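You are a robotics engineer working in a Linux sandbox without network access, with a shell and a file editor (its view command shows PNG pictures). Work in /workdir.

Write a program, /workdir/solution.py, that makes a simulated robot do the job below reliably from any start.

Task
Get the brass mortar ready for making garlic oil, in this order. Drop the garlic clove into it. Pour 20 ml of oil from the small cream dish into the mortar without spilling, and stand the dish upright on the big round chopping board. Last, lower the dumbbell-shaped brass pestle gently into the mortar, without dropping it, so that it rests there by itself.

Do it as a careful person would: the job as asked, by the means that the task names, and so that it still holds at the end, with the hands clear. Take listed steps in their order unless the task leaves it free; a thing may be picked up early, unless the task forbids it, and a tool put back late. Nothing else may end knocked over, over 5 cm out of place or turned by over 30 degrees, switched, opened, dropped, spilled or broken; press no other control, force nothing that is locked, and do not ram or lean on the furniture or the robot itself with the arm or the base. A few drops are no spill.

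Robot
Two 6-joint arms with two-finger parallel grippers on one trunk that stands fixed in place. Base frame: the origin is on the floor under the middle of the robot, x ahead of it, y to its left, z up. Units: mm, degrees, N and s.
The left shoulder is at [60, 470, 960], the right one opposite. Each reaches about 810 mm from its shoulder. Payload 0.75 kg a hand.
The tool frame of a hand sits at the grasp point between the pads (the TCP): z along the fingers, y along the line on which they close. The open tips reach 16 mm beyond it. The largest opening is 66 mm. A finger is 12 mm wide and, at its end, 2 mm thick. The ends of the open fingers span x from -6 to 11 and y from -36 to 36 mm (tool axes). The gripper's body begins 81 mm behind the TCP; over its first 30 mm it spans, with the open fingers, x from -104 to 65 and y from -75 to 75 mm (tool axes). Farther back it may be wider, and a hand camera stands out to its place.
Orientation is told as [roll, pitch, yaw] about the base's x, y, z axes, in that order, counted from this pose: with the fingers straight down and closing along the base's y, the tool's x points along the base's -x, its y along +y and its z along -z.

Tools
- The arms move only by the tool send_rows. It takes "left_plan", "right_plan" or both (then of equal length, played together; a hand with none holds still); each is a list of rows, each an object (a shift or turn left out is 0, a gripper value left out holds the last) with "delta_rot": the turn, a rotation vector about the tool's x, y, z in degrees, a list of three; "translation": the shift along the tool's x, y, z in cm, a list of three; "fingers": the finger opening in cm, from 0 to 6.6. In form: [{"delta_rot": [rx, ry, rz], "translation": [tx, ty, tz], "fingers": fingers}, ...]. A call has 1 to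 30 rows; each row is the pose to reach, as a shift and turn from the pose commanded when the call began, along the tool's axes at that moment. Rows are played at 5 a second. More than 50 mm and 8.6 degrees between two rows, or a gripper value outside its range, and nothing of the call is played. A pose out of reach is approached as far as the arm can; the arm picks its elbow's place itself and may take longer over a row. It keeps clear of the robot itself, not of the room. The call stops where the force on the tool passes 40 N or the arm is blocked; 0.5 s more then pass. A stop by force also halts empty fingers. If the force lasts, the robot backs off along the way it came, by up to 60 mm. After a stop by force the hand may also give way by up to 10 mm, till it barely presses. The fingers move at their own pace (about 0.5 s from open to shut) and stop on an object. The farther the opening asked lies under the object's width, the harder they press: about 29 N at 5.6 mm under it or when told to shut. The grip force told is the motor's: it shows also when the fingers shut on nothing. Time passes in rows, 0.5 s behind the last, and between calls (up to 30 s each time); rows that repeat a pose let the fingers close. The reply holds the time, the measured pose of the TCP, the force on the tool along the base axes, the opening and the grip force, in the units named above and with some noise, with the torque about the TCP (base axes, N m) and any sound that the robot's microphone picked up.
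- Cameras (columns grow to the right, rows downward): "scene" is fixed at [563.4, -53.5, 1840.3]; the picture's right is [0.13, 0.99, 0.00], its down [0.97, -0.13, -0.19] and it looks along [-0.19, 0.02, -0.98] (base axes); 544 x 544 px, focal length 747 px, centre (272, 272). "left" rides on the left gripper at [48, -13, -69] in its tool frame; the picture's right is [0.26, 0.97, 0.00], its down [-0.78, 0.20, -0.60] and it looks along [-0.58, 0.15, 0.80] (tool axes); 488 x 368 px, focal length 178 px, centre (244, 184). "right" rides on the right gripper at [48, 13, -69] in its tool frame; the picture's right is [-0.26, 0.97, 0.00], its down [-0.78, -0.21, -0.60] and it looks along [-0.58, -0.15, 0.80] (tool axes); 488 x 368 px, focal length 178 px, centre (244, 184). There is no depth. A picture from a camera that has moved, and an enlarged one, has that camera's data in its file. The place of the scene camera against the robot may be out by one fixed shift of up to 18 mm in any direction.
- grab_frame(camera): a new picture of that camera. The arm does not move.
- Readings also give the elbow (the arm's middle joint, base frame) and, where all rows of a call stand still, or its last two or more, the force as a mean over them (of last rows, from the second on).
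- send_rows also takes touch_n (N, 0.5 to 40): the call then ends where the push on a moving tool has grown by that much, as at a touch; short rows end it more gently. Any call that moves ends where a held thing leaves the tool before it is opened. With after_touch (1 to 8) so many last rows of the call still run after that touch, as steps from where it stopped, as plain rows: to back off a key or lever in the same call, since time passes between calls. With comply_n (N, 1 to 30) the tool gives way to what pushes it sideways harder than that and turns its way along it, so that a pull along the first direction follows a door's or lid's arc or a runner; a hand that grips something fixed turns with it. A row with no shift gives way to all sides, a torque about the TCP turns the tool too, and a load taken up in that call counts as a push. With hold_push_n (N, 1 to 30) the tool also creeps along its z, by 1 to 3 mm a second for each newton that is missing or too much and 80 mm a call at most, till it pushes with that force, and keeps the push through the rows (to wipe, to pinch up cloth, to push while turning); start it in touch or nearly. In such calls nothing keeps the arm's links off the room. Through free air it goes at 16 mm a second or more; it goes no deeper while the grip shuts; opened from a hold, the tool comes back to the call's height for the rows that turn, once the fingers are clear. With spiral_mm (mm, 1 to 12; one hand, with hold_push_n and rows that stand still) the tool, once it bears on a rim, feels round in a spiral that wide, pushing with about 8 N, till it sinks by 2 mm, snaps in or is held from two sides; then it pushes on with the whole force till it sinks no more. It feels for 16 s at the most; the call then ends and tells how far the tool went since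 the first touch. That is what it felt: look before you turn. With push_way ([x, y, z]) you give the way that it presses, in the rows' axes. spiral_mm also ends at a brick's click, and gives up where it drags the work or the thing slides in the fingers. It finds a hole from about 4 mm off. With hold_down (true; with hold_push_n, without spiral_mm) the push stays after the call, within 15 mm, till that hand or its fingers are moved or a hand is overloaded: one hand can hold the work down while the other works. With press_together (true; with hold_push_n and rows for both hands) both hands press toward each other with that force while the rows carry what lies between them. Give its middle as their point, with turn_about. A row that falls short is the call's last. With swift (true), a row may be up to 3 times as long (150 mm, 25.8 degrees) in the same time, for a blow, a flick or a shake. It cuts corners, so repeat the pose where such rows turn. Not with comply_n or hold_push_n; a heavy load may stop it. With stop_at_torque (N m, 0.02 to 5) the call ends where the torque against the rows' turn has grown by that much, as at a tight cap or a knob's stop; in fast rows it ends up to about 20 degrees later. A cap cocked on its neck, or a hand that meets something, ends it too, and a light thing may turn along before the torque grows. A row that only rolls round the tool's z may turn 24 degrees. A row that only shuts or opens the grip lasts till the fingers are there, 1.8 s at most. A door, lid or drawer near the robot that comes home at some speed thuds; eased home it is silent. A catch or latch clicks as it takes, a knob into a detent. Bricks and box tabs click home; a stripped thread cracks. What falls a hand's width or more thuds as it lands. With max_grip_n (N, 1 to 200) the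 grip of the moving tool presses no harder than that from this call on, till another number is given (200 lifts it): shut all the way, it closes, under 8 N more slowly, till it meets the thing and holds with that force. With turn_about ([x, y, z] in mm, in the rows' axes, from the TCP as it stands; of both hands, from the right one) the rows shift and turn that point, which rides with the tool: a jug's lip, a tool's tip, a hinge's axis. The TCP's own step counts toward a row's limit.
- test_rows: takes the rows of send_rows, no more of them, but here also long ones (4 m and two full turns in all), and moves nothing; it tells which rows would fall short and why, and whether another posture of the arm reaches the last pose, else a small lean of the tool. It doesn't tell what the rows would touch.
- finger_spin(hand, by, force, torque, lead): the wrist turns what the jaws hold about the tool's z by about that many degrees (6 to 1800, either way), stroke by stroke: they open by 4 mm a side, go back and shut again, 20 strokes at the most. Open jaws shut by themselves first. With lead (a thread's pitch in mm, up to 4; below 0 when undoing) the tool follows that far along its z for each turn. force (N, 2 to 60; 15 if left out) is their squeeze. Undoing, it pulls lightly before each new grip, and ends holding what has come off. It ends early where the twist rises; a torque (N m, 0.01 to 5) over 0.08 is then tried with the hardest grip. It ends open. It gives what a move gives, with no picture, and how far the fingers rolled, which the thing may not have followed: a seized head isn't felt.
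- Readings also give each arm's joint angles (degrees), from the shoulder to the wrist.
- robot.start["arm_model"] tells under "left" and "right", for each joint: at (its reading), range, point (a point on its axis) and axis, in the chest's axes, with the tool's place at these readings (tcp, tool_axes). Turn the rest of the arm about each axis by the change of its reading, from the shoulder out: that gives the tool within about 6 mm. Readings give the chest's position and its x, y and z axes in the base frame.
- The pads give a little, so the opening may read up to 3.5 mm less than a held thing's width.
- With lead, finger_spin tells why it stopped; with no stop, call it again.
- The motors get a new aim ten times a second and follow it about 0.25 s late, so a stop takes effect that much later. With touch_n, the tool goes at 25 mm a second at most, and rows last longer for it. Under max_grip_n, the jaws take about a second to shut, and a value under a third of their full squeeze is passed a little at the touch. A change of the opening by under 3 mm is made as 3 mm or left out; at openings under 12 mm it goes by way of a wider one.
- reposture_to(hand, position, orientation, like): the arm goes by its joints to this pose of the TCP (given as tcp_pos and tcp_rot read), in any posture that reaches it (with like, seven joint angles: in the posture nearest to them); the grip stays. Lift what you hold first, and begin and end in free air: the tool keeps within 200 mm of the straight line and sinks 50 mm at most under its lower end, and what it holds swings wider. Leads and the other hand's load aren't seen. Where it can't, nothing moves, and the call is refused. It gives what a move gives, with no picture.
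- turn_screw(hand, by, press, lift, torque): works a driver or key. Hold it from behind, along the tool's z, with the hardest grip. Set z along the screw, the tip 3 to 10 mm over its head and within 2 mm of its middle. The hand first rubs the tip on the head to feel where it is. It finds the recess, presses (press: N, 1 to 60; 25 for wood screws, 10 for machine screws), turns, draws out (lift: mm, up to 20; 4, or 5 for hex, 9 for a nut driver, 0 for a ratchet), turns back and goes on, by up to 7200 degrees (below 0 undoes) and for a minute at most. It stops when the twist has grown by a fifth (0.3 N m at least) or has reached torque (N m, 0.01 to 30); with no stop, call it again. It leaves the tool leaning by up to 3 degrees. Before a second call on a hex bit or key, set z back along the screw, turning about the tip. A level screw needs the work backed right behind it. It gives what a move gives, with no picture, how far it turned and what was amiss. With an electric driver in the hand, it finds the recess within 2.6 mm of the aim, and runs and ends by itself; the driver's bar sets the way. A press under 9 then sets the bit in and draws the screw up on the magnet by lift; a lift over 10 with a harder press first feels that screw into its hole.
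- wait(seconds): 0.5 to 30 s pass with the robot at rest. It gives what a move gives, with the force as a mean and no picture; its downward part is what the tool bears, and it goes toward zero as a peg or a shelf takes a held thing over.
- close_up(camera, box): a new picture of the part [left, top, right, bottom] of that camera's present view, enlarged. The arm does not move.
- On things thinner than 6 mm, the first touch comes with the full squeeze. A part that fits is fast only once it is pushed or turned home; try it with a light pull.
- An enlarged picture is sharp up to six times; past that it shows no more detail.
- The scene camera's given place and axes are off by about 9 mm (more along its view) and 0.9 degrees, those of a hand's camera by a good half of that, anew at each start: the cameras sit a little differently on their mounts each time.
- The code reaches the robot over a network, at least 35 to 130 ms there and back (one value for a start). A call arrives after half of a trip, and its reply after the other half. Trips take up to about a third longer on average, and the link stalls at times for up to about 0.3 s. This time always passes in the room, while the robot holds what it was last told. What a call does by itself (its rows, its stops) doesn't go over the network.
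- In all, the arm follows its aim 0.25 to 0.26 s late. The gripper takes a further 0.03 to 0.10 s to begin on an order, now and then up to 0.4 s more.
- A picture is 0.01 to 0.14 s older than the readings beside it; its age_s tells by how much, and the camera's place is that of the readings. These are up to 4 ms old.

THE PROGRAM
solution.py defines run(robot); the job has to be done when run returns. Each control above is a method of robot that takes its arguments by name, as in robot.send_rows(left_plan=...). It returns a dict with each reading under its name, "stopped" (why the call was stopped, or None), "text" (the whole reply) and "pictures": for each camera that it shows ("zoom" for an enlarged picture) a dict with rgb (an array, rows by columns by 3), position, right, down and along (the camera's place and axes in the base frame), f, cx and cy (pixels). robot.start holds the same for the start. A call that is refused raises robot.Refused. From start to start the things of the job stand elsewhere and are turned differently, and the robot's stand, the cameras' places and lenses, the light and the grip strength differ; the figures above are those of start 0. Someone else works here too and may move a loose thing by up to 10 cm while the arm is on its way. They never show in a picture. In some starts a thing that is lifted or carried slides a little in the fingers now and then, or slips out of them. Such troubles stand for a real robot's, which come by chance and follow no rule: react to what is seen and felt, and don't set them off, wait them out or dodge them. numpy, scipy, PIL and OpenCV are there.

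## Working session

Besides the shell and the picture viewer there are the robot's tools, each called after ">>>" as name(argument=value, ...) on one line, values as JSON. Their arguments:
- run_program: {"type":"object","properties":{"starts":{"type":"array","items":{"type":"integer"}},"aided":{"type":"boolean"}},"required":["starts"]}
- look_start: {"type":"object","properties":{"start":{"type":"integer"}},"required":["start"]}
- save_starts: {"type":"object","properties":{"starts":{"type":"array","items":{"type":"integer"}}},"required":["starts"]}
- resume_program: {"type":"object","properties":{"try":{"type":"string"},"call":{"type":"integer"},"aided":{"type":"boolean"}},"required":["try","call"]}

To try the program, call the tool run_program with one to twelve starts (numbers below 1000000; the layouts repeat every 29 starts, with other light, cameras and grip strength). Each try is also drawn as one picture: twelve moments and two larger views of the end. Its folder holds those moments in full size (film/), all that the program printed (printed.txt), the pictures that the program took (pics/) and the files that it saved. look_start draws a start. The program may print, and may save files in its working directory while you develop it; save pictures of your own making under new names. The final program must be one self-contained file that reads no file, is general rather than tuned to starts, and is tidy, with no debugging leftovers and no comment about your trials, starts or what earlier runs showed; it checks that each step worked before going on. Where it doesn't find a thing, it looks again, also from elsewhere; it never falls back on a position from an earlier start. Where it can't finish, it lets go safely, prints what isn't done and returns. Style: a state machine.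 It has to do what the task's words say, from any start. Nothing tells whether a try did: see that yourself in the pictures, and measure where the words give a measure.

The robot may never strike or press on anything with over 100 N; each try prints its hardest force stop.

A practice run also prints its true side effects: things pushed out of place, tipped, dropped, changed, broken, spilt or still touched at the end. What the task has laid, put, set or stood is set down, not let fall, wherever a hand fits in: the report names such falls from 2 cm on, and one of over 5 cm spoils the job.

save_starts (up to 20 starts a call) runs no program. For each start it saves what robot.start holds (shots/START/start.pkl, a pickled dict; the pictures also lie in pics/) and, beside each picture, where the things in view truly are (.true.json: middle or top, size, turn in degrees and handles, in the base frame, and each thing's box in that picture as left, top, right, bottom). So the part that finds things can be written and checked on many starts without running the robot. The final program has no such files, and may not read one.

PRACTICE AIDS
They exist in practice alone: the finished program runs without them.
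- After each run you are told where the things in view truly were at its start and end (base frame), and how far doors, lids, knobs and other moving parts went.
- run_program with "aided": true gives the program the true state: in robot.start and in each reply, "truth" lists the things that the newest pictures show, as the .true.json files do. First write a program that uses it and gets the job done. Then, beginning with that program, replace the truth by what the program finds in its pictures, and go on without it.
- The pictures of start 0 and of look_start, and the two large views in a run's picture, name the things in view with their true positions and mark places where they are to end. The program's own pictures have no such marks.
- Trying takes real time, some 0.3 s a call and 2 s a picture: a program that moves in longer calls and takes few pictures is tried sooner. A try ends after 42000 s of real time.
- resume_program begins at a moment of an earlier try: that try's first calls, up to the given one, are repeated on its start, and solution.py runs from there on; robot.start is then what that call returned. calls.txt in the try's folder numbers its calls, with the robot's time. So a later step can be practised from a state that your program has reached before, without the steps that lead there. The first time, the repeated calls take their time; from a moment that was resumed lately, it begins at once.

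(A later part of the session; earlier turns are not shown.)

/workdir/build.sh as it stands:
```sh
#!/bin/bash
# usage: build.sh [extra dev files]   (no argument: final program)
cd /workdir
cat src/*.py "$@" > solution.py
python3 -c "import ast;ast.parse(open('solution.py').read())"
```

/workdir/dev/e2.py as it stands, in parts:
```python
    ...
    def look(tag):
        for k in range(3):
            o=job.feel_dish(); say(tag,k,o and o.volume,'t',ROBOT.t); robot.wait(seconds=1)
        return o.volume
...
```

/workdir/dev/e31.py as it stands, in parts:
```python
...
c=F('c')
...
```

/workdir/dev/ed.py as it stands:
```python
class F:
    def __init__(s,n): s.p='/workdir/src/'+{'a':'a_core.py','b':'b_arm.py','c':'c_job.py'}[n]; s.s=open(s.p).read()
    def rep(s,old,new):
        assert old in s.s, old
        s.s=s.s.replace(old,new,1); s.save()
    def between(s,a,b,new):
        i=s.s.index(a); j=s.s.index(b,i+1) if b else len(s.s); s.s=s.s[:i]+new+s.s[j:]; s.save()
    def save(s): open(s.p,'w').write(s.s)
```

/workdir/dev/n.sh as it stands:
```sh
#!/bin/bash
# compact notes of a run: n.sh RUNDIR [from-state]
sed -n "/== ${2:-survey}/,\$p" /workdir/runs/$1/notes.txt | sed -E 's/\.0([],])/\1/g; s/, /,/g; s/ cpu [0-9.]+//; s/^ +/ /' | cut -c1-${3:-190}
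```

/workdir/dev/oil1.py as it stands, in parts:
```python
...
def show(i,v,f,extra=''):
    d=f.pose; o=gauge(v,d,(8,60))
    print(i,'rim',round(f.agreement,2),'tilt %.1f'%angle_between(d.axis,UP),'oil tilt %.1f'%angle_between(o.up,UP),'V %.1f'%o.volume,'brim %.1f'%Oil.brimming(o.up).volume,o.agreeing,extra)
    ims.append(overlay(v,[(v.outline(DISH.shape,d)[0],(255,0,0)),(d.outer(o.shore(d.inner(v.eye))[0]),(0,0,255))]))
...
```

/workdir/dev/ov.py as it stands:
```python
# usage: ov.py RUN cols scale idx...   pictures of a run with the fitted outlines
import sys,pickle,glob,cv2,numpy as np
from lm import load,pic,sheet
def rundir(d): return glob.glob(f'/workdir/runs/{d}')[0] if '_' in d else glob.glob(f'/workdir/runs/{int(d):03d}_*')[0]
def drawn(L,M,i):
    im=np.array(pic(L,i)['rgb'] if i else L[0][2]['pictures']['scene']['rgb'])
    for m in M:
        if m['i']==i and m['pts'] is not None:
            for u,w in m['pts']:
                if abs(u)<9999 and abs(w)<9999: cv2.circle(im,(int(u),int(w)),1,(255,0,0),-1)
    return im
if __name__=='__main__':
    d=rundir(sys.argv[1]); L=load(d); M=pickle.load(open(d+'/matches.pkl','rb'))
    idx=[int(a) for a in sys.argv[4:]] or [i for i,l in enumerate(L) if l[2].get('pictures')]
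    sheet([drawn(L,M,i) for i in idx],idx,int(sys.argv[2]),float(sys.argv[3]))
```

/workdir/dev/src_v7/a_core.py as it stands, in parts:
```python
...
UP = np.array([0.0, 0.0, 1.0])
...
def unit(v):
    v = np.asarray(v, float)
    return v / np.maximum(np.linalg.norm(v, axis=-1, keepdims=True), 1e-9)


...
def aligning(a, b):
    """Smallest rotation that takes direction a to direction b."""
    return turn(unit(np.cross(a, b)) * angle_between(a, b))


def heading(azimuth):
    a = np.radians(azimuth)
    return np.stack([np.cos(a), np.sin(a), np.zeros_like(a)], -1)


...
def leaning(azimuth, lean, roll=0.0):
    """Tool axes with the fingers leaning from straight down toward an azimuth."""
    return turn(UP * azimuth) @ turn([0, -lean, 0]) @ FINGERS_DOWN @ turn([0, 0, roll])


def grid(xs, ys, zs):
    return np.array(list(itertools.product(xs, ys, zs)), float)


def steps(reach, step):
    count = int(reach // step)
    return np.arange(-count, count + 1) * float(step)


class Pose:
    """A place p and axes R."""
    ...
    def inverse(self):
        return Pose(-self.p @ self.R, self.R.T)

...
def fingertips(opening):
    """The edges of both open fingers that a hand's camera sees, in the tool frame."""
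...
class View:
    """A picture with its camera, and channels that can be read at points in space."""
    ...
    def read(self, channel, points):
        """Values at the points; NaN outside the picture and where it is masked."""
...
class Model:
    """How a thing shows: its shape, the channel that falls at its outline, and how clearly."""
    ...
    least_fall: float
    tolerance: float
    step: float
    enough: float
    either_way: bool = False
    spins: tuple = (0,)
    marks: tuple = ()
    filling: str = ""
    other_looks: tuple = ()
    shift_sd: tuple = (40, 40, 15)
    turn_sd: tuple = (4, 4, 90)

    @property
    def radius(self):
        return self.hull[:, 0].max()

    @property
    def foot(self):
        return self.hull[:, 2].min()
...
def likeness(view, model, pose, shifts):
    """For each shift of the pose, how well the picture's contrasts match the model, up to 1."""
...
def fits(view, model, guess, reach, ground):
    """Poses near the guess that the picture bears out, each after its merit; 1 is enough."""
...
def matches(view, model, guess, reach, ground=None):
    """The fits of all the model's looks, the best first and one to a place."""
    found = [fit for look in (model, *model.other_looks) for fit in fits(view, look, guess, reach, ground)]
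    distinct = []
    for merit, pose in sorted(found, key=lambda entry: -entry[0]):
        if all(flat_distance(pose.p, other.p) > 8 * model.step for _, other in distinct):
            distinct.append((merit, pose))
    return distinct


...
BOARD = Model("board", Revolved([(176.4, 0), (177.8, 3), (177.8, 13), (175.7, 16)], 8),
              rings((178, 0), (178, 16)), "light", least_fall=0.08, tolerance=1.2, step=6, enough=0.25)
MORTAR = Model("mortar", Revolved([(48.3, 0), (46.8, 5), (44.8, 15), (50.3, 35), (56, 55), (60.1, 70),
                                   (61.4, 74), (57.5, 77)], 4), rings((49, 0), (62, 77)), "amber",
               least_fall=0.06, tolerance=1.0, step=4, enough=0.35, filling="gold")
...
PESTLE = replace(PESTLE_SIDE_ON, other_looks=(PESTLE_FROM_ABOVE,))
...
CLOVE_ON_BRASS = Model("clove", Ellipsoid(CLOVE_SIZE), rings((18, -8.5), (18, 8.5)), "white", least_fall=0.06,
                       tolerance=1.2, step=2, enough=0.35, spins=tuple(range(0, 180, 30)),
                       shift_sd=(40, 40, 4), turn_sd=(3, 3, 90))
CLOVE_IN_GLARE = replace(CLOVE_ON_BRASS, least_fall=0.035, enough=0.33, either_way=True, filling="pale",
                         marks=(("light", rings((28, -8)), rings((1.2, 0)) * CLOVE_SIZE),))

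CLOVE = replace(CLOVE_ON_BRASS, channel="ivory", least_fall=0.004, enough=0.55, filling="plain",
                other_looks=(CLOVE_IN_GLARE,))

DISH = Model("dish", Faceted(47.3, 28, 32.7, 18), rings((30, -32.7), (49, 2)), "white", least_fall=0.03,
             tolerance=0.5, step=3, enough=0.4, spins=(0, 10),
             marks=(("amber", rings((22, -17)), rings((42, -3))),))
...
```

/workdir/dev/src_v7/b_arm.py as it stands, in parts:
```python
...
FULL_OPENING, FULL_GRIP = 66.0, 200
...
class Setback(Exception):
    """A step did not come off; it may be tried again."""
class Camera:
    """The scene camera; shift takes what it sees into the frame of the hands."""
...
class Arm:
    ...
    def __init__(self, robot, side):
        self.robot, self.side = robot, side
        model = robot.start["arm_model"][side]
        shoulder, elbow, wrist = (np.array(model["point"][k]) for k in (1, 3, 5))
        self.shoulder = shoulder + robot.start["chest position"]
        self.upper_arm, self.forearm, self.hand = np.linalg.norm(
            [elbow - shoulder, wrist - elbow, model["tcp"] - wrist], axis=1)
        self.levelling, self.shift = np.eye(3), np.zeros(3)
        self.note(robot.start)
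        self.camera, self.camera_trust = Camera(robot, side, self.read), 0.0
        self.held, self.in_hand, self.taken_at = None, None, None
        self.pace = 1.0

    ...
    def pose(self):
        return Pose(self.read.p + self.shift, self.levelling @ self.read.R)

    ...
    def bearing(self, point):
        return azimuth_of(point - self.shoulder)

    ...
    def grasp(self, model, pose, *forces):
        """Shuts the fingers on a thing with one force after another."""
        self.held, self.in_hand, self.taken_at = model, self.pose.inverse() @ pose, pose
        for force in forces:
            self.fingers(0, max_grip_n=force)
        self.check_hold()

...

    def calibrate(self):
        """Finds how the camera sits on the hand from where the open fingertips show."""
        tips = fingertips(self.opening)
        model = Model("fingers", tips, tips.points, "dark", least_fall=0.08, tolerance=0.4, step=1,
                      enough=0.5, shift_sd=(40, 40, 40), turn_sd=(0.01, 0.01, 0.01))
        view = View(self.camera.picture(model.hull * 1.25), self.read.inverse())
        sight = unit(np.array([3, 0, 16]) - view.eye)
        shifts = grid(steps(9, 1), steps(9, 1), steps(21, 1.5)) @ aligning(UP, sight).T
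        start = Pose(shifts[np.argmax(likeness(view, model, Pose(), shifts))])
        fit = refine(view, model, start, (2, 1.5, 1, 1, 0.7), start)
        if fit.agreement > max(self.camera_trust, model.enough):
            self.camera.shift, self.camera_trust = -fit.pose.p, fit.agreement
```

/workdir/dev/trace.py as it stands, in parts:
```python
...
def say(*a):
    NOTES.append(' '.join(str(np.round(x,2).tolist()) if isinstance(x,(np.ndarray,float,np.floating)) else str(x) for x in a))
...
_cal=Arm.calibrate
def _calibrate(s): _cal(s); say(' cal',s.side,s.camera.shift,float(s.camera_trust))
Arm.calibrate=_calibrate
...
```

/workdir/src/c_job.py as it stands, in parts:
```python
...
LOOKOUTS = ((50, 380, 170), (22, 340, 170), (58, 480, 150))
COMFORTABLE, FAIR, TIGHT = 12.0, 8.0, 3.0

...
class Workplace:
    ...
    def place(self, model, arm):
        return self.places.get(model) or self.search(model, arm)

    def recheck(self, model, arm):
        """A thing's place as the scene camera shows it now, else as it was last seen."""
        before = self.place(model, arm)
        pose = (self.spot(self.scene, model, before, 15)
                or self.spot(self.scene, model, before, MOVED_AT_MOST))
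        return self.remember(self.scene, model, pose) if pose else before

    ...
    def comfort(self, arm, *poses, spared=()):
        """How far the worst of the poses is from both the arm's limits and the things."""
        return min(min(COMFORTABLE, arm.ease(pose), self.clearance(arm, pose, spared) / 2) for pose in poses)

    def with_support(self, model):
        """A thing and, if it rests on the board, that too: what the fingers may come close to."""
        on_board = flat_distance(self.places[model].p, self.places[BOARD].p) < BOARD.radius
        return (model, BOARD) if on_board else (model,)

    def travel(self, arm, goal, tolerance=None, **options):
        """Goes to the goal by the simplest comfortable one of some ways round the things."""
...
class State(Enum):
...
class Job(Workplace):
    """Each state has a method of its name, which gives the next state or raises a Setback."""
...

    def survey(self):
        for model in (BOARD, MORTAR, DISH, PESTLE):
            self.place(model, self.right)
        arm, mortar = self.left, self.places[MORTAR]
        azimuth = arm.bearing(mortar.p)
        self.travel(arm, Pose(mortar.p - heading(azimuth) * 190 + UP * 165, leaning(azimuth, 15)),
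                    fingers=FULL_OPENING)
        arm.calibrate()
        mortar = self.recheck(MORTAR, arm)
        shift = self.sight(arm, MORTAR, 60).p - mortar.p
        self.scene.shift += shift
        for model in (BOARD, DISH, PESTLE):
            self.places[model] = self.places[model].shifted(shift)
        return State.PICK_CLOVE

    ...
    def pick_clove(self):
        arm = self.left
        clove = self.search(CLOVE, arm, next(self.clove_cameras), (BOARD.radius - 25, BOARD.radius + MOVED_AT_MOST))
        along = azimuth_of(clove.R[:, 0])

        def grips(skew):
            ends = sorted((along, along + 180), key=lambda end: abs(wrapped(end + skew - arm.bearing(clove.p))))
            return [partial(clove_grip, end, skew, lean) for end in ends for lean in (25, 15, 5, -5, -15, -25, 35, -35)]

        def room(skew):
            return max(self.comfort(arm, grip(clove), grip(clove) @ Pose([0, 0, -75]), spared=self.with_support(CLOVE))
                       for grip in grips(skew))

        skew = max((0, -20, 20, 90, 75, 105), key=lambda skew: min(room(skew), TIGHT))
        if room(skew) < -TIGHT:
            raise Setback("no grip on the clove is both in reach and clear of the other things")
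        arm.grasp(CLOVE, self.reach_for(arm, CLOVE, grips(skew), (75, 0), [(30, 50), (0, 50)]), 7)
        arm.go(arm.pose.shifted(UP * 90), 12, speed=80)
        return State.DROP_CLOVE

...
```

```bash
cd /workdir/dev; cat > e32.py <<'EOF'
from ed import F
a=F('a'); b=F('b'); c=F('c')
a.rep('''    other_looks: tuple = ()
''','''    other_looks: tuple = ()
    within: float = math.inf
''')
a.rep('''    found = [fit for look in (model, *model.other_looks) for fit in fits(view, look, guess, reach, ground)]
''','''    looks = [look for look in (model, *model.other_looks) if np.linalg.norm(guess.p - view.eye) < look.within]
    found = [fit for look in looks for fit in fits(view, look, guess, reach, ground)]
''')
a.rep('''CLOVE = replace(CLOVE_ON_BRASS, channel="ivory", least_fall=0.004, enough=0.55, filling="plain",
                other_looks=(CLOVE_IN_GLARE,))
''','''CLOVE_ON_PALE = replace(CLOVE_ON_BRASS, channel="ivory", least_fall=0.004, enough=0.55, filling="plain")

CLOVE_CLOSE_BY = replace(CLOVE_ON_PALE, within=200, shift_sd=(40, 40, 14))

CLOVE = replace(CLOVE_ON_PALE, other_looks=(CLOVE_IN_GLARE, CLOVE_CLOSE_BY))
''')
b.rep("self.camera, self.camera_trust = Camera(robot, side, self.read), 0.0","self.camera, self.backlit_fingers = Camera(robot, side, self.read), 0")
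b.between('''    def calibrate(self):''',None,'''    def calibrate(self):
        """Finds how the camera sits on the hand from where the open fingertips show. They are dark
        and stay put in the picture, so each pixel is taken from the picture that had it brightest."""
        if self.opening < FULL_OPENING - 1:
            return
        tips = fingertips(FULL_OPENING)
        model = Model("fingers", tips, tips.points, "dark", least_fall=0.08, tolerance=0.4, step=1,
                      enough=0.5, shift_sd=(40, 40, 40), turn_sd=(0.01, 0.01, 0.01))
        picture = self.camera.picture(model.hull * 1.25 + self.camera.shift)
        self.backlit_fingers = np.maximum(self.backlit_fingers, picture["rgb"])
        view = View({**picture, "rgb": self.backlit_fingers}, self.read.inverse())
        sight = unit(np.array([3, 0, 16]) - view.eye)
        shifts = grid(steps(9, 1), steps(9, 1), steps(21, 1.5)) @ aligning(UP, sight).T
        start = Pose(shifts[np.argmax(likeness(view, model, Pose(), shifts))])
        fit = refine(view, model, start, (2, 1.5, 1, 1, 0.7), start)
        if fit.agreement > model.enough:
            self.camera.shift = -fit.pose.p
''')
c.between('''    def survey(self):''','''        mortar = self.recheck(MORTAR, arm)
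        shift =''','''    def survey(self):
        arm = self.left
        for hand in (self.left, self.right):
            hand.calibrate()
        for model in (BOARD, MORTAR, DISH, PESTLE):
            self.place(model, self.right)
        for model, short in ((BOARD, 150), (MORTAR, 190)):
            point = self.places[model].p
            azimuth = arm.bearing(point)
            self.travel(arm, Pose(point - heading(azimuth) * short + UP * 165, leaning(azimuth, 15)),
                        fingers=FULL_OPENING)
            arm.calibrate()
''')
c.between('''        def room(skew):''','''        arm.grasp(CLOVE''','''        def has_room(grip):
            return self.comfort(arm, grip(clove), grip(clove) @ Pose([0, 0, -75]),
                                spared=self.with_support(CLOVE)) > TIGHT

        skews = [skew for skew in (0, -20, 20, 90, 75, 105) if any(map(has_room, grips(skew)))]
        if not skews:
            raise Setback("no grip on the clove is both in reach and clear of the other things")
''')
c.rep("grips(skew), (75, 0)","grips(skews[0]), (75, 0)")
c.rep("12.0, 8.0, 3.0","12.0, 8.0, 2.0")
EOF
python3 e32.py; cd ..; awk 'length>120' src/*.py
python3 - <<'EOF'
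s=open('/workdir/dev/trace.py').read()
s=s.replace("def _calibrate(s): _cal(s); say(' cal',s.side,s.camera.shift,float(s.camera_trust))","""_refine=refine; _AG=[0]
def refine(v,m,*a):
    f=_refine(v,m,*a)
    if m.name=='fingers': _AG[0]=f.agreement
    return f
def _calibrate(s): _cal(s); say(' cal',s.side,s.camera.shift,float(_AG[0]))""")
open('/workdir/dev/trace.py','w').write(s)
EOF
cat > dev/stop_clove.py <<'EOF'

def _end(s): return State.DONE
Job.pick_dish=_end
EOF
./build.sh dev/stop_clove.py dev/trace.py; grep -h -o "op 6[0-9.]*" runs/029_*/notes.txt runs/030_*/notes.txt | sort | uniq -c
```

```text
     25 op 65.5
     15 op 65.6
      4 op 65.7
     54 op 65.9
     36 op 66.0
     37 op 66.1
```

>>> run_program(starts=[10,9,2911,31927,14,15,16,17,18,20,21,22], aided=true)

```text
start 10: the program ran to its end; ended at 56 s after 47 calls; force stops 0; side effects: none; picture: runs/031_start10/film.png
truly, at the start (base frame, mm): garlic clove middle [483.0, 115.0, 874.0], turned -88.0 degrees; brass mortar middle [545.0, -5.0, 905.0], turned -90.0 degrees; oil dish middle [503.0, -169.0, 867.0], turned 5.0 degrees; chopping board middle [585.0, 85.0, 858.0], turned -90.0 degrees; pestle middle [655.0, -150.0, 934.0], turned -90.0 degrees; dish rag middle [479.0, -346.0, 868.0], its own corners [[519.0, -279.0, 854.0], [484.0, -366.0, 853.0], [414.0, -398.0, 826.0], [410.0, -254.0, 844.0]], 32% lying open
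truly, at the end (base frame, mm): garlic clove middle [545.0, 14.0, 890.0], turned -144.0 degrees; brass mortar middle [545.0, -5.0, 905.0], turned -90.0 degrees; oil dish middle [503.0, -169.0, 867.0], turned 5.0 degrees; chopping board middle [585.0, 85.0, 858.0], turned -90.0 degrees; pestle middle [655.0, -150.0, 934.0], turned -90.0 degrees; dish rag middle [479.0, -346.0, 868.0], its own corners [[519.0, -279.0, 854.0], [484.0, -366.0, 853.0], [414.0, -398.0, 826.0], [410.0, -254.0, 844.0]], 32% lying open; sink scraper middle [628.0, 396.0, 859.0], turned -88.0 degrees
truly, parts that move: cabinet drawer slides from 0 (shut) to 260 (open) mm: 0 at the start, 0 to 0 on the way, 0 at the end
Done: the mortar holds the clove, 0.0 ml of oil and the pestle.

start 9: the program ran to its end; ended at 59 s after 51 calls; force stops 0; side effects: none; picture: runs/031_start9/film.png
truly, at the start (base frame, mm): garlic clove middle [483.0, 115.0, 874.0], turned -88.0 degrees; brass mortar middle [545.0, -5.0, 905.0], turned -90.0 degrees; oil dish middle [469.0, -166.0, 867.0], turned -92.0 degrees; chopping board middle [585.0, 85.0, 858.0], turned -90.0 degrees; pestle middle [655.0, -150.0, 934.0], turned -90.0 degrees; dish rag middle [479.0, -346.0, 868.0], its own corners [[519.0, -279.0, 854.0], [484.0, -366.0, 853.0], [414.0, -398.0, 826.0], [410.0, -254.0, 844.0]], 32% lying open
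truly, at the end (base frame, mm): garlic clove middle [556.0, 7.0, 890.0], turned 46.0 degrees; brass mortar middle [545.0, -5.0, 905.0], turned -90.0 degrees; oil dish middle [469.0, -166.0, 867.0], turned -92.0 degrees; chopping board middle [585.0, 85.0, 858.0], turned -90.0 degrees; pestle middle [655.0, -150.0, 934.0], turned -90.0 degrees; dish rag middle [479.0, -346.0, 868.0], its own corners [[519.0, -279.0, 854.0], [484.0, -366.0, 853.0], [414.0, -398.0, 826.0], [410.0, -254.0, 844.0]], 32% lying open
truly, parts that move: cabinet drawer slides from 0 (shut) to 260 (open) mm: 0 at the start, 0 to 0 on the way, 0 at the end
Done: the mortar holds the clove, 0.0 ml of oil and the pestle.

start 2911: the program ran to its end; ended at 55 s after 43 calls; force stops 0; side effects: none; picture: runs/031_start2911/film.png
truly, at the start (base frame, mm): garlic clove middle [483.0, 115.0, 874.0], turned -88.0 degrees; brass mortar middle [545.0, -5.0, 905.0], turned -90.0 degrees; oil dish middle [619.0, -251.0, 867.0], turned -19.0 degrees; chopping board middle [585.0, 85.0, 858.0], turned -90.0 degrees; pestle middle [655.0, -150.0, 934.0], turned -90.0 degrees; dish rag middle [479.0, -346.0, 868.0], its own corners [[519.0, -279.0, 854.0], [484.0, -366.0, 853.0], [414.0, -398.0, 826.0], [410.0, -254.0, 844.0]], 32% lying open; chilli squeeze bottle middle [505.0, -448.0, 955.0], turned -90.0 degrees
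truly, at the end (base frame, mm): garlic clove middle [551.0, 16.0, 890.0], turned -23.0 degrees; brass mortar middle [545.0, -5.0, 905.0], turned -90.0 degrees; oil dish middle [619.0, -251.0, 867.0], turned -19.0 degrees; chopping board middle [585.0, 85.0, 858.0], turned -90.0 degrees; pestle middle [655.0, -150.0, 934.0], turned -90.0 degrees; dish rag middle [479.0, -346.0, 868.0], its own corners [[519.0, -279.0, 854.0], [484.0, -366.0, 853.0], [414.0, -398.0, 826.0], [410.0, -254.0, 844.0]], 32% lying open; chilli squeeze bottle middle [505.0, -448.0, 955.0], turned -90.0 degrees; sink scraper middle [628.0, 396.0, 859.0], turned -88.0 degrees
truly, parts that move: cabinet drawer slides from 0 (shut) to 260 (open) mm: 0 at the start, 0 to 0 on the way, 0 at the end
Done: the mortar holds the clove, 0.0 ml of oil and the pestle.

start 31927: the program ran to its end; ended at 52 s after 44 calls; force stops 0; side effects: none; picture: runs/031_start31927/film.png
truly, at the start (base frame, mm): garlic clove middle [483.0, 115.0, 874.0], turned -88.0 degrees; brass mortar middle [545.0, -5.0, 905.0], turned -90.0 degrees; oil dish middle [549.0, -171.0, 867.0], turned 97.0 degrees; chopping board middle [585.0, 85.0, 858.0], turned -90.0 degrees; pestle middle [655.0, -150.0, 934.0], turned -90.0 degrees; dish rag middle [479.0, -346.0, 868.0], its own corners [[519.0, -279.0, 854.0], [484.0, -366.0, 853.0], [414.0, -398.0, 826.0], [410.0, -254.0, 844.0]], 32% lying open
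truly, at the end (base frame, mm): garlic clove middle [525.0, -18.0, 890.0], turned 117.0 degrees; brass mortar middle [545.0, -5.0, 905.0], turned -90.0 degrees; oil dish middle [549.0, -171.0, 867.0], turned 97.0 degrees; chopping board middle [585.0, 85.0, 858.0], turned -90.0 degrees; pestle middle [655.0, -150.0, 934.0], turned -90.0 degrees; dish rag middle [479.0, -346.0, 868.0], its own corners [[519.0, -279.0, 854.0], [484.0, -366.0, 853.0], [414.0, -398.0, 826.0], [410.0, -254.0, 844.0]], 32% lying open
truly, parts that move: cabinet drawer slides from 0 (shut) to 260 (open) mm: 0 at the start, 0 to 0 on the way, 0 at the end
Done: the mortar holds the clove, 0.0 ml of oil and the pestle.

start 14: the program ran to its end; ended at 51 s after 45 calls; force stops 0; side effects: none; picture: runs/031_start14/film.png
truly, at the start (base frame, mm): garlic clove middle [483.0, 115.0, 874.0], turned -88.0 degrees; brass mortar middle [545.0, -5.0, 905.0], turned -90.0 degrees; oil dish middle [564.0, -184.0, 867.0], turned -176.0 degrees; chopping board middle [585.0, 85.0, 858.0], turned -90.0 degrees; pestle middle [655.0, -150.0, 934.0], turned -90.0 degrees; dish rag middle [479.0, -346.0, 868.0], its own corners [[519.0, -279.0, 854.0], [484.0, -366.0, 853.0], [414.0, -398.0, 826.0], [410.0, -254.0, 844.0]], 32% lying open
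truly, at the end (base frame, mm): garlic clove middle [548.0, -1.0, 890.0], turned -54.0 degrees; brass mortar middle [545.0, -5.0, 905.0], turned -90.0 degrees; oil dish middle [564.0, -184.0, 867.0], turned -176.0 degrees; chopping board middle [585.0, 85.0, 858.0], turned -90.0 degrees; pestle middle [655.0, -150.0, 934.0], turned -90.0 degrees; dish rag middle [479.0, -346.0, 868.0], its own corners [[519.0, -279.0, 854.0], [484.0, -366.0, 853.0], [414.0, -398.0, 826.0], [410.0, -254.0, 844.0]], 32% lying open
truly, parts that move: cabinet drawer slides from 0 (shut) to 260 (open) mm: 0 at the start, 0 to 0 on the way, 0 at the end
Done: the mortar holds the clove, 0.0 ml of oil and the pestle.

start 15: the program ran to its end; ended at 62 s after 49 calls; force stops 0; side effects: none; picture: runs/031_start15/film.png
truly, at the start (base frame, mm): garlic clove middle [483.0, 65.0, 874.0], turned -88.0 degrees; brass mortar middle [545.0, -55.0, 905.0], turned -90.0 degrees; oil dish middle [547.0, -238.0, 867.0], turned 85.0 degrees; chopping board middle [585.0, 35.0, 858.0], turned -90.0 degrees; pestle middle [655.0, -200.0, 934.0], turned -90.0 degrees; dish rag middle [479.0, -396.0, 868.0], its own corners [[519.0, -329.0, 854.0], [484.0, -416.0, 853.0], [414.0, -448.0, 826.0], [410.0, -304.0, 844.0]], 32% lying open; chilli squeeze bottle middle [505.0, -498.0, 955.0], turned -90.0 degrees
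truly, at the end (base frame, mm): garlic clove middle [552.0, -64.0, 890.0], turned 148.0 degrees; brass mortar middle [545.0, -55.0, 905.0], turned -90.0 degrees; oil dish middle [547.0, -238.0, 867.0], turned 85.0 degrees; chopping board middle [585.0, 35.0, 858.0], turned -90.0 degrees; pestle middle [655.0, -200.0, 934.0], turned -90.0 degrees; dish rag middle [479.0, -396.0, 868.0], its own corners [[519.0, -329.0, 854.0], [484.0, -416.0, 853.0], [414.0, -448.0, 826.0], [410.0, -304.0, 844.0]], 32% lying open; chilli squeeze bottle middle [505.0, -498.0, 955.0], turned -90.0 degrees
truly, parts that move: cabinet drawer slides from 0 (shut) to 260 (open) mm: 0 at the start, 0 to 0 on the way, 0 at the end
Done: the mortar holds the clove, 0.0 ml of oil and the pestle.

start 16: the program ran to its end; ended at 98 s after 80 calls; force stops 0; side effects: none; picture: runs/031_start16/film.png
truly, at the start (base frame, mm): garlic clove middle [433.0, 65.0, 874.0], turned -88.0 degrees; brass mortar middle [495.0, -55.0, 905.0], turned -90.0 degrees; oil dish middle [508.0, -228.0, 867.0], turned 72.0 degrees; chopping board middle [535.0, 35.0, 858.0], turned -90.0 degrees; pestle middle [605.0, -200.0, 934.0], turned -90.0 degrees; dish rag middle [429.0, -396.0, 868.0], its own corners [[469.0, -329.0, 854.0], [434.0, -416.0, 853.0], [364.0, -448.0, 826.0], [360.0, -304.0, 844.0]], 32% lying open; chilli squeeze bottle middle [455.0, -498.0, 955.0], turned -90.0 degrees
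truly, at the end (base frame, mm): garlic clove middle [500.0, -66.0, 890.0], turned 74.0 degrees; brass mortar middle [495.0, -55.0, 905.0], turned -90.0 degrees; oil dish middle [508.0, -228.0, 867.0], turned 72.0 degrees; chopping board middle [535.0, 35.0, 858.0], turned -90.0 degrees; pestle middle [605.0, -200.0, 934.0], turned -90.0 degrees; dish rag middle [429.0, -396.0, 868.0], its own corners [[469.0, -329.0, 854.0], [434.0, -416.0, 853.0], [364.0, -448.0, 826.0], [360.0, -304.0, 844.0]], 32% lying open; chilli squeeze bottle middle [455.0, -498.0, 955.0], turned -90.0 degrees
truly, parts that move: cabinet drawer slides from 0 (shut) to 260 (open) mm: 0 at the start, 0 to 0 on the way, 0 at the end
Could not pick up the clove: the clove is not in the fingers.
Done: the mortar holds the clove, 0.0 ml of oil and the pestle.

start 17: the program ran to its end; ended at 56 s after 50 calls; force stops 0; side effects: none; picture: runs/031_start17/film.png
truly, at the start (base frame, mm): garlic clove middle [483.0, 115.0, 874.0], turned -88.0 degrees; brass mortar middle [545.0, -5.0, 905.0], turned -90.0 degrees; oil dish middle [563.0, -174.0, 867.0], turned -11.0 degrees; chopping board middle [585.0, 85.0, 858.0], turned -90.0 degrees; pestle middle [655.0, -150.0, 934.0], turned -90.0 degrees; dish rag middle [479.0, -346.0, 868.0], its own corners [[519.0, -279.0, 854.0], [484.0, -366.0, 853.0], [414.0, -398.0, 826.0], [410.0, -254.0, 844.0]], 32% lying open
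truly, at the end (base frame, mm): garlic clove middle [562.0, 5.0, 890.0], turned -120.0 degrees; brass mortar middle [545.0, -5.0, 905.0], turned -90.0 degrees; oil dish middle [563.0, -174.0, 867.0], turned -11.0 degrees; chopping board middle [585.0, 85.0, 858.0], turned -90.0 degrees; pestle middle [655.0, -150.0, 934.0], turned -90.0 degrees; dish rag middle [479.0, -346.0, 868.0], its own corners [[519.0, -279.0, 854.0], [484.0, -366.0, 853.0], [414.0, -398.0, 826.0], [410.0, -254.0, 844.0]], 32% lying open; sink scraper middle [628.0, 396.0, 859.0], turned -88.0 degrees
truly, parts that move: cabinet drawer slides from 0 (shut) to 260 (open) mm: 0 at the start, 0 to 0 on the way, 0 at the end
Done: the mortar holds the clove, 0.0 ml of oil and the pestle.

start 18: the program ran to its end; ended at 56 s after 50 calls; force stops 0; side effects: none; picture: runs/031_start18/film.png
truly, at the start (base frame, mm): garlic clove middle [483.0, 115.0, 874.0], turned -88.0 degrees; brass mortar middle [545.0, -5.0, 905.0], turned -90.0 degrees; oil dish middle [513.0, -165.0, 867.0], turned -170.0 degrees; chopping board middle [585.0, 85.0, 858.0], turned -90.0 degrees; pestle middle [655.0, -150.0, 934.0], turned -90.0 degrees; dish rag middle [479.0, -346.0, 868.0], its own corners [[519.0, -279.0, 854.0], [484.0, -366.0, 853.0], [414.0, -398.0, 826.0], [410.0, -254.0, 844.0]], 32% lying open
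truly, at the end (base frame, mm): garlic clove middle [559.0, 11.0, 890.0], turned -51.0 degrees; brass mortar middle [545.0, -5.0, 905.0], turned -90.0 degrees; oil dish middle [513.0, -165.0, 867.0], turned -170.0 degrees; chopping board middle [585.0, 85.0, 858.0], turned -90.0 degrees; pestle middle [655.0, -150.0, 934.0], turned -90.0 degrees; dish rag middle [479.0, -346.0, 868.0], its own corners [[519.0, -279.0, 854.0], [484.0, -366.0, 853.0], [414.0, -398.0, 826.0], [410.0, -254.0, 844.0]], 32% lying open
truly, parts that move: cabinet drawer slides from 0 (shut) to 260 (open) mm: 0 at the start, 0 to 0 on the way, 0 at the end
Done: the mortar holds the clove, 0.0 ml of oil and the pestle.

start 20: the program ran to its end; ended at 54 s after 45 calls; force stops 0; side effects: none; picture: runs/031_start20/film.png
truly, at the start (base frame, mm): garlic clove middle [483.0, 115.0, 874.0], turned -88.0 degrees; brass mortar middle [545.0, -5.0, 905.0], turned -90.0 degrees; oil dish middle [527.0, -175.0, 867.0], turned -118.0 degrees; chopping board middle [585.0, 85.0, 858.0], turned -90.0 degrees; pestle middle [655.0, -150.0, 934.0], turned -90.0 degrees; dish rag middle [479.0, -346.0, 868.0], its own corners [[519.0, -279.0, 854.0], [484.0, -366.0, 853.0], [414.0, -398.0, 826.0], [410.0, -254.0, 844.0]], 32% lying open; chilli squeeze bottle middle [505.0, -448.0, 955.0], turned -90.0 degrees
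truly, at the end (base frame, mm): garlic clove middle [569.0, -11.0, 890.0], turned 70.0 degrees; brass mortar middle [545.0, -5.0, 905.0], turned -90.0 degrees; oil dish middle [527.0, -175.0, 867.0], turned -118.0 degrees; chopping board middle [585.0, 85.0, 858.0], turned -90.0 degrees; pestle middle [655.0, -150.0, 934.0], turned -90.0 degrees; dish rag middle [479.0, -346.0, 868.0], its own corners [[519.0, -279.0, 854.0], [484.0, -366.0, 853.0], [414.0, -398.0, 826.0], [410.0, -254.0, 844.0]], 32% lying open; chilli squeeze bottle middle [505.0, -448.0, 955.0], turned -90.0 degrees; sink scraper middle [628.0, 396.0, 859.0], turned -88.0 degrees; spice jar middle [515.0, -546.0, 1278.0], turned -115.0 degrees
truly, parts that move: cabinet drawer slides from 0 (shut) to 260 (open) mm: 0 at the start, 0 to 0 on the way, 0 at the end
Done: the mortar holds the clove, 0.0 ml of oil and the pestle.

start 21: the program ran to its end; ended at 56 s after 49 calls; force stops 0; side effects: none; picture: runs/031_start21/film.png
truly, at the start (base frame, mm): garlic clove middle [483.0, 115.0, 874.0], turned -88.0 degrees; brass mortar middle [545.0, -5.0, 905.0], turned -90.0 degrees; oil dish middle [520.0, -184.0, 867.0], turned 95.0 degrees; chopping board middle [585.0, 85.0, 858.0], turned -90.0 degrees; pestle middle [655.0, -150.0, 934.0], turned -90.0 degrees; dish rag middle [479.0, -346.0, 868.0], its own corners [[519.0, -279.0, 854.0], [484.0, -366.0, 853.0], [414.0, -398.0, 826.0], [410.0, -254.0, 844.0]], 32% lying open
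truly, at the end (base frame, mm): garlic clove middle [555.0, 0.0, 890.0], turned 20.0 degrees; brass mortar middle [545.0, -5.0, 905.0], turned -90.0 degrees; oil dish middle [520.0, -184.0, 867.0], turned 95.0 degrees; chopping board middle [585.0, 85.0, 858.0], turned -90.0 degrees; pestle middle [655.0, -150.0, 934.0], turned -90.0 degrees; dish rag middle [479.0, -346.0, 868.0], its own corners [[519.0, -279.0, 854.0], [484.0, -366.0, 853.0], [414.0, -398.0, 826.0], [410.0, -254.0, 844.0]], 32% lying open; sink scraper middle [628.0, 396.0, 859.0], turned -88.0 degrees
truly, parts that move: cabinet drawer slides from 0 (shut) to 260 (open) mm: 0 at the start, 0 to 0 on the way, 0 at the end
Done: the mortar holds the clove, 0.0 ml of oil and the pestle.

start 22: the program ran to its end; ended at 57 s after 44 calls; force stops 0; side effects: none; picture: runs/031_start22/film.png
truly, at the start (base frame, mm): garlic clove middle [483.0, 65.0, 874.0], turned -88.0 degrees; brass mortar middle [545.0, -55.0, 905.0], turned -90.0 degrees; oil dish middle [518.0, -211.0, 867.0], turned -168.0 degrees; chopping board middle [585.0, 35.0, 858.0], turned -90.0 degrees; pestle middle [655.0, -200.0, 934.0], turned -90.0 degrees; dish rag middle [479.0, -396.0, 868.0], its own corners [[519.0, -329.0, 854.0], [484.0, -416.0, 853.0], [414.0, -448.0, 826.0], [410.0, -304.0, 844.0]], 32% lying open; sink tap knob middle [723.0, 465.0, 1172.0], turned to 0.0 degrees (shut 0.0, open 120.0); chilli squeeze bottle middle [505.0, -498.0, 955.0], turned -90.0 degrees
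truly, at the end (base frame, mm): garlic clove middle [535.0, -47.0, 890.0], turned 121.0 degrees; brass mortar middle [545.0, -55.0, 905.0], turned -90.0 degrees; oil dish middle [518.0, -211.0, 867.0], turned -168.0 degrees; chopping board middle [585.0, 35.0, 858.0], turned -90.0 degrees; pestle middle [655.0, -200.0, 934.0], turned -90.0 degrees; dish rag middle [479.0, -396.0, 868.0], its own corners [[519.0, -329.0, 854.0], [484.0, -416.0, 853.0], [414.0, -448.0, 826.0], [410.0, -304.0, 844.0]], 32% lying open; chilli squeeze bottle middle [505.0, -498.0, 955.0], turned -90.0 degrees
truly, parts that move: sink tap knob turns from 0 (shut) to 120 (open) degrees: 0 at the start, 0 to 0 on the way, 0 at the end; cabinet drawer slides from 0 (shut) to 260 (open) mm: 0 at the start, 0 to 0 on the way, 0 at the end
Done: the mortar holds the clove, 0.0 ml of oil and the pestle.
```

```bash
cd /workdir; for d in runs/031_start*; do echo "$(basename $d) $(grep '^ cal' $d/notes.txt | sed 's/ cal //; s/, /,/g; s/left/L/; s/right/R/' | tr '\n' ' ' | cut -c1-220)"; done; ./dev/n.sh 031_start16 pick_clove 170 | head -48
```

```text
031_start10 L [0.0,0.0,0.0] 0.28 R [-0.87,2.95,-4.06] 0.75 L [0.72,-2.08,2.81] 0.67 L [0.85,-1.88,3.16] 0.67 L [1.18,-2.33,2.43] 0.67 
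031_start14 L [0.0,0.0,0.0] 0.43 R [0.04,2.13,-1.53] 0.82 L [1.16,-2.53,-14.83] 0.9 L [1.07,-2.95,-14.34] 0.97 L [1.13,-3.16,-14.58] 0.99 
031_start15 L [4.05,-7.25,-12.24] 0.53 R [-3.33,-0.02,10.04] 0.64 L [4.78,-6.66,-12.27] 0.92 L [4.74,-6.74,-12.07] 0.92 L [5.09,-6.48,-12.36] 0.94 
031_start16 L [2.88,4.18,-6.48] 0.53 R [3.32,0.99,-5.57] 0.88 L [-0.55,2.05,2.01] 0.97 L [-0.44,1.62,2.38] 0.97 L [0.08,1.5,1.71] 0.97 L [0.08,1.5,1.71] 0.97 
031_start17 L [-3.32,1.38,6.78] 0.51 R [11.91,5.73,-9.91] 0.76 L [-2.78,1.53,6.85] 0.97 L [-3.15,2.16,6.99] 0.96 L [-2.6,1.68,6.95] 0.94 
031_start18 L [0.0,0.0,0.0] 0.49 R [0.0,0.0,0.0] 0.5 L [-2.36,3.04,1.98] 0.89 L [-2.15,3.32,2.19] 0.86 L [-1.84,3.15,1.75] 0.85 
031_start20 L [1.95,-4.6,-0.81] 0.54 R [8.23,0.36,-7.75] 0.79 L [2.42,-4.58,-0.86] 0.96 L [2.59,-4.48,-0.9] 0.96 L [2.98,-4.83,-1.27] 0.99 
031_start21 L [0.0,0.0,0.0] 0.39 R [1.24,-2.39,-11.38] 0.88 L [5.74,-3.46,-0.1] 0.81 L [5.51,-2.34,0.14] 0.74 L [5.74,-2.67,0.09] 0.76 
031_start22 L [0.0,0.0,0.0] 0.46 R [1.0,-0.08,-3.69] 0.81 L [6.29,1.38,-9.96] 0.78 L [5.96,1.56,-9.52] 0.72 L [6.68,1.02,-9.87] 0.79 
031_start2911 L [-0.57,1.81,-6.92] 0.54 R [-1.55,-1.63,-2.88] 0.58 L [-0.75,1.77,-6.55] 0.97 L [-0.99,2.4,-6.16] 0.97 L [-1.14,1.94,-6.02] 0.96 
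031_start31927 L [0.0,0.0,0.0] 0.35 R [-2.83,3.56,-0.24] 0.74 L [-8.17,1.16,5.3] 0.96 L [-8.31,1.66,5.21] 0.97 L [-7.63,0.84,5.1] 0.97 
031_start9 L [0.0,0.0,0.0] 0.42 R [8.15,2.45,-8.49] 0.67 L [-3.84,-3.13,4.77] 0.65 L [-3.66,-3.0,5.08] 0.65 L [-3.43,-3.6,4.61] 0.65 
== pick_clove
 ? #18 clove reach 153.0 merit [1.27,1.12,1.05,1,0.95,0.9] [488.3,-4.7,872.1] moved [-42.6,-38.3,24.4] tilt 0.06
 ? #19 clove reach 12 merit [0.44,0.13,0.07] [487.2,7.6,872.1] moved [-1,12.3,0] tilt 0.04
 ? #20 clove reach 12 merit [0.23,0.17] [432.2,32,871.5] moved [14.8,11.9,-0.1] tilt 0.18
 ? #21 clove reach 12 merit [0.23,0.15,0] [634.6,-53.2,872.2] moved [3.3,-7.8,-0.1] tilt 0.1
 ? #22 clove reach 153.0 merit [1.28,0.83,0.81,0.72,0.55,0.54] [428.5,63.6,872] moved [-102.4,30.1,24.3] tilt 0.03
 ? #23 clove reach 12 merit [0.73] [429.8,63.6,871.9] moved [1.3,-0,-0.1] tilt 0.06
 ? #24 clove reach 12 merit [0.23,0.08] [508.4,6.7,872.2] moved [-6.6,-2.8,0] tilt 0.01
 ? #25 clove reach 12 merit [0.2,0.12] [587.9,-56.4,872.2] moved [3.3,8.1,-0] tilt 0.01
 #26 l n8 d [104.5,1,-126.8] -> [306.8,173,1124.1] [-1.8,-18.2,-49.7] F [8.4,-11.4,7] op 66.0 0.0 q [49,-6,87,2,81,-1]  t 19.4
 ? #27 clove reach 153.0 merit [1.72,1.17,0.9] [494.6,6.6,872.2] moved [-36.3,-27,24.5] tilt 0.03
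 ? #28 clove reach 12 merit [0.72] [492,11,872.2] moved [-2.5,4.4,0] tilt 0.02
 ? #29 clove reach 12 merit [0.16,0.06] [427.7,36.7,872.4] moved [12.7,11.8,0.1] tilt 0.06
 ? #30 clove reach 12 merit [0.56,0.28,0.24] [405.4,-3.6,872.1] moved [-7.7,0.5,-0.1] tilt 0.08
 ? #31 clove reach 153.0 merit [1.48,1.17,1.07,0.72,0.7] [429.7,66,872.3] moved [-101.2,32.4,24.6] tilt 0.03
 ? #32 clove reach 12 merit [1.17] [428.4,63.4,872.2] moved [-1.3,-2.5,-0] tilt 0.03
 #33 l n11 d [-79.6,54.8,204] -> [431.5,101.7,960.5] [-0.6,-27.2,-99.1] F [-15.3,10.5,-3.1] op 66.0 0.0 q [36,26,77,26,67,-72]  t 26.6
 cal left [0.08,1.5,1.71] 0.97
 ? #35 clove reach 30 merit [1.6,0.51] [434.4,54.3,871.5] moved [6.1,-9.1,-0.7] tilt 0.37
 ? #36 clove reach 12 merit [1.09] [434.7,57.9,871.8] moved [0.3,3.6,0.3] tilt 0.33
 #37 l n6 d [-2.1,9.2,55] -> [437.3,74.9,914.6] [-0.6,-26.4,-93.9] F [-9.4,7.2,0] op 49.9 0.0 q [38,31,76,26,60,-66]  t 29.9
 ? #38 clove reach 12 merit [1.07] [434.5,58.9,872] moved [-0.2,0.9,0.2] tilt 0.01
 #39 l n4 d [1.1,-0.9,32] -> [438.1,62.4,890.3] [-0.3,-27.2,-102.2] F [-14.4,13.9,6.7] op 50.4 0.6 q [39,37,72,28,62,-75]  t 31.8
 #40 l n1 d [1.1,-2.7,4.9] -> [438.4,61.9,890.1] [-0.1,-27.3,-102.6] F [-1.8,4.8,12.1] op 50.4 1.1 q [39,37,72,28,62,-75]  t 32.6
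 ? #41 clove reach 12 merit [1.27] [431.5,58.7,872.1] moved [-3,-0.2,0.1] tilt 0.06
 #42 l n4 d [0.5,-5.2,4.8] -> [433.4,55.4,891] [1,-27.3,-119.6] F [-8,6.3,7.7] op 48.8 0.1 q [39,41,64,28,72,-89]  t 34.5
 #43 l n2 d [6.8,-3.3,2.5] -> [432.7,55.4,890.9] [1.1,-27.4,-120.2] F [8.2,-8.6,14] op 48.6 0.0 q [39,41,64,28,72,-90]  t 35.5
 ? #44 clove reach 12 merit [1.23] [433,61.4,876.5] moved [1.5,2.8,4.4] tilt 0.09
 #45 l n2 d [0,0,0] -> [429.5,57,890.6] [0.4,-27.4,-120.5] F [4.6,-3.9,18.4] op 39.2 4.8 q [39,41,64,28,72,-90]  t 41.9
RELEASE clove [429.71,63.11,876.21] tilt 0.64
 #46 l n2 d [0,0,0] -> [429.5,57.1,890.9] [0.4,-27.4,-120.6] F [-4.1,2.4,-1.8] op 64.2 0.1 q [39,41,64,28,72,-90]  t 43.8
!! the clove is not in the fingers
 #47 l n11 d [-21.5,0.3,-64.9] -> [428.7,74.9,915.9] [-1.6,-27.3,-119.9] F [-0.9,-0.9,-8] op 64.2 0.0 q [37,39,64,28,77,-89]  t 46.6
== pick_clove
 ? #48 clove reach 153.0 merit [0.97,0.97,0.83,0.67,0.67,0.61,0.53,0.51] [579.6,-67,872.1] moved [48.7,-100.6,24.5] tilt 0.01
 ? #49 clove reach 12 merit [0.21,0.13] [584.7,-62.7,872.1] moved [5.1,4.3,-0] tilt 0.01
 ? #50 clove reach 12 merit [0.17,0] [567.5,-91.6,872.2] moved [9.7,5.3,0] tilt 0.02
 ? #51 clove reach 12 merit [0.3] [494.2,4.1,872.2] moved [-7.5,2.6,0] tilt 0.01
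 ? #52 clove reach 153.0 merit [1.34,1.18,1.08,1.06,1.04,0.7] [430.9,51.5,863.9] moved [-100,18,16.2] tilt 0.26
 ? #53 clove reach 12 merit [1.66] [431.5,51.3,864.2] moved [0.6,-0.2,0.2] tilt 0.28
 #54 l n5 d [-2.1,0.1,-32.4] -> [438.5,86.1,951.3] [0,-27.3,-97.3] F [17.1,-11.9,0.2] op 64.2 0.1 q [37,28,74,26,65,-69]  t 53.3
 cal left [0.08,1.5,1.71] 0.97
 ? #55 clove reach 30 merit [1.97,0.42] [435.2,59.8,873.5] moved [3.7,8.5,9.3] tilt 0.4
 ? #56 clove reach 12 merit [1.13] [434.4,62.1,873.7] moved [-0.8,2.3,0.2] tilt 0.45
 #57 l n5 d [9.2,-2,36.8] -> [437.4,77.8,934.1] [1,-27.6,-94.3] F [3.9,-0.3,5.5] op 50.2 0.1 q [38,29,77,26,60,-66]  t 55.8
 #58 l n3 d [8.9,-2.3,17.5] -> [435.1,78,914.7] [-0.9,-26.5,-93.3] F [0.9,0,4.6] op 50.2 0.0 q [38,31,78,26,59,-66]  t 57.0
 ? #59 clove reach 12 merit [1.44] [434.9,55.9,873.5] moved [0.5,-6.2,-0.3] tilt 0.16
 #60 l n4 d [-4.8,0.8,33.4] -> [434.4,58,888.7] [-1.7,-26.6,-76.8] F [2.9,1.1,10.4] op 50.4 0.6 q [42,32,81,22,48,-47]  t 59.0
```

```bash
cd /workdir/dev; python3 ov.py 031_start16 4 0.75 18 23 32 36 38 41 44 56
```

```text
(no output)
```

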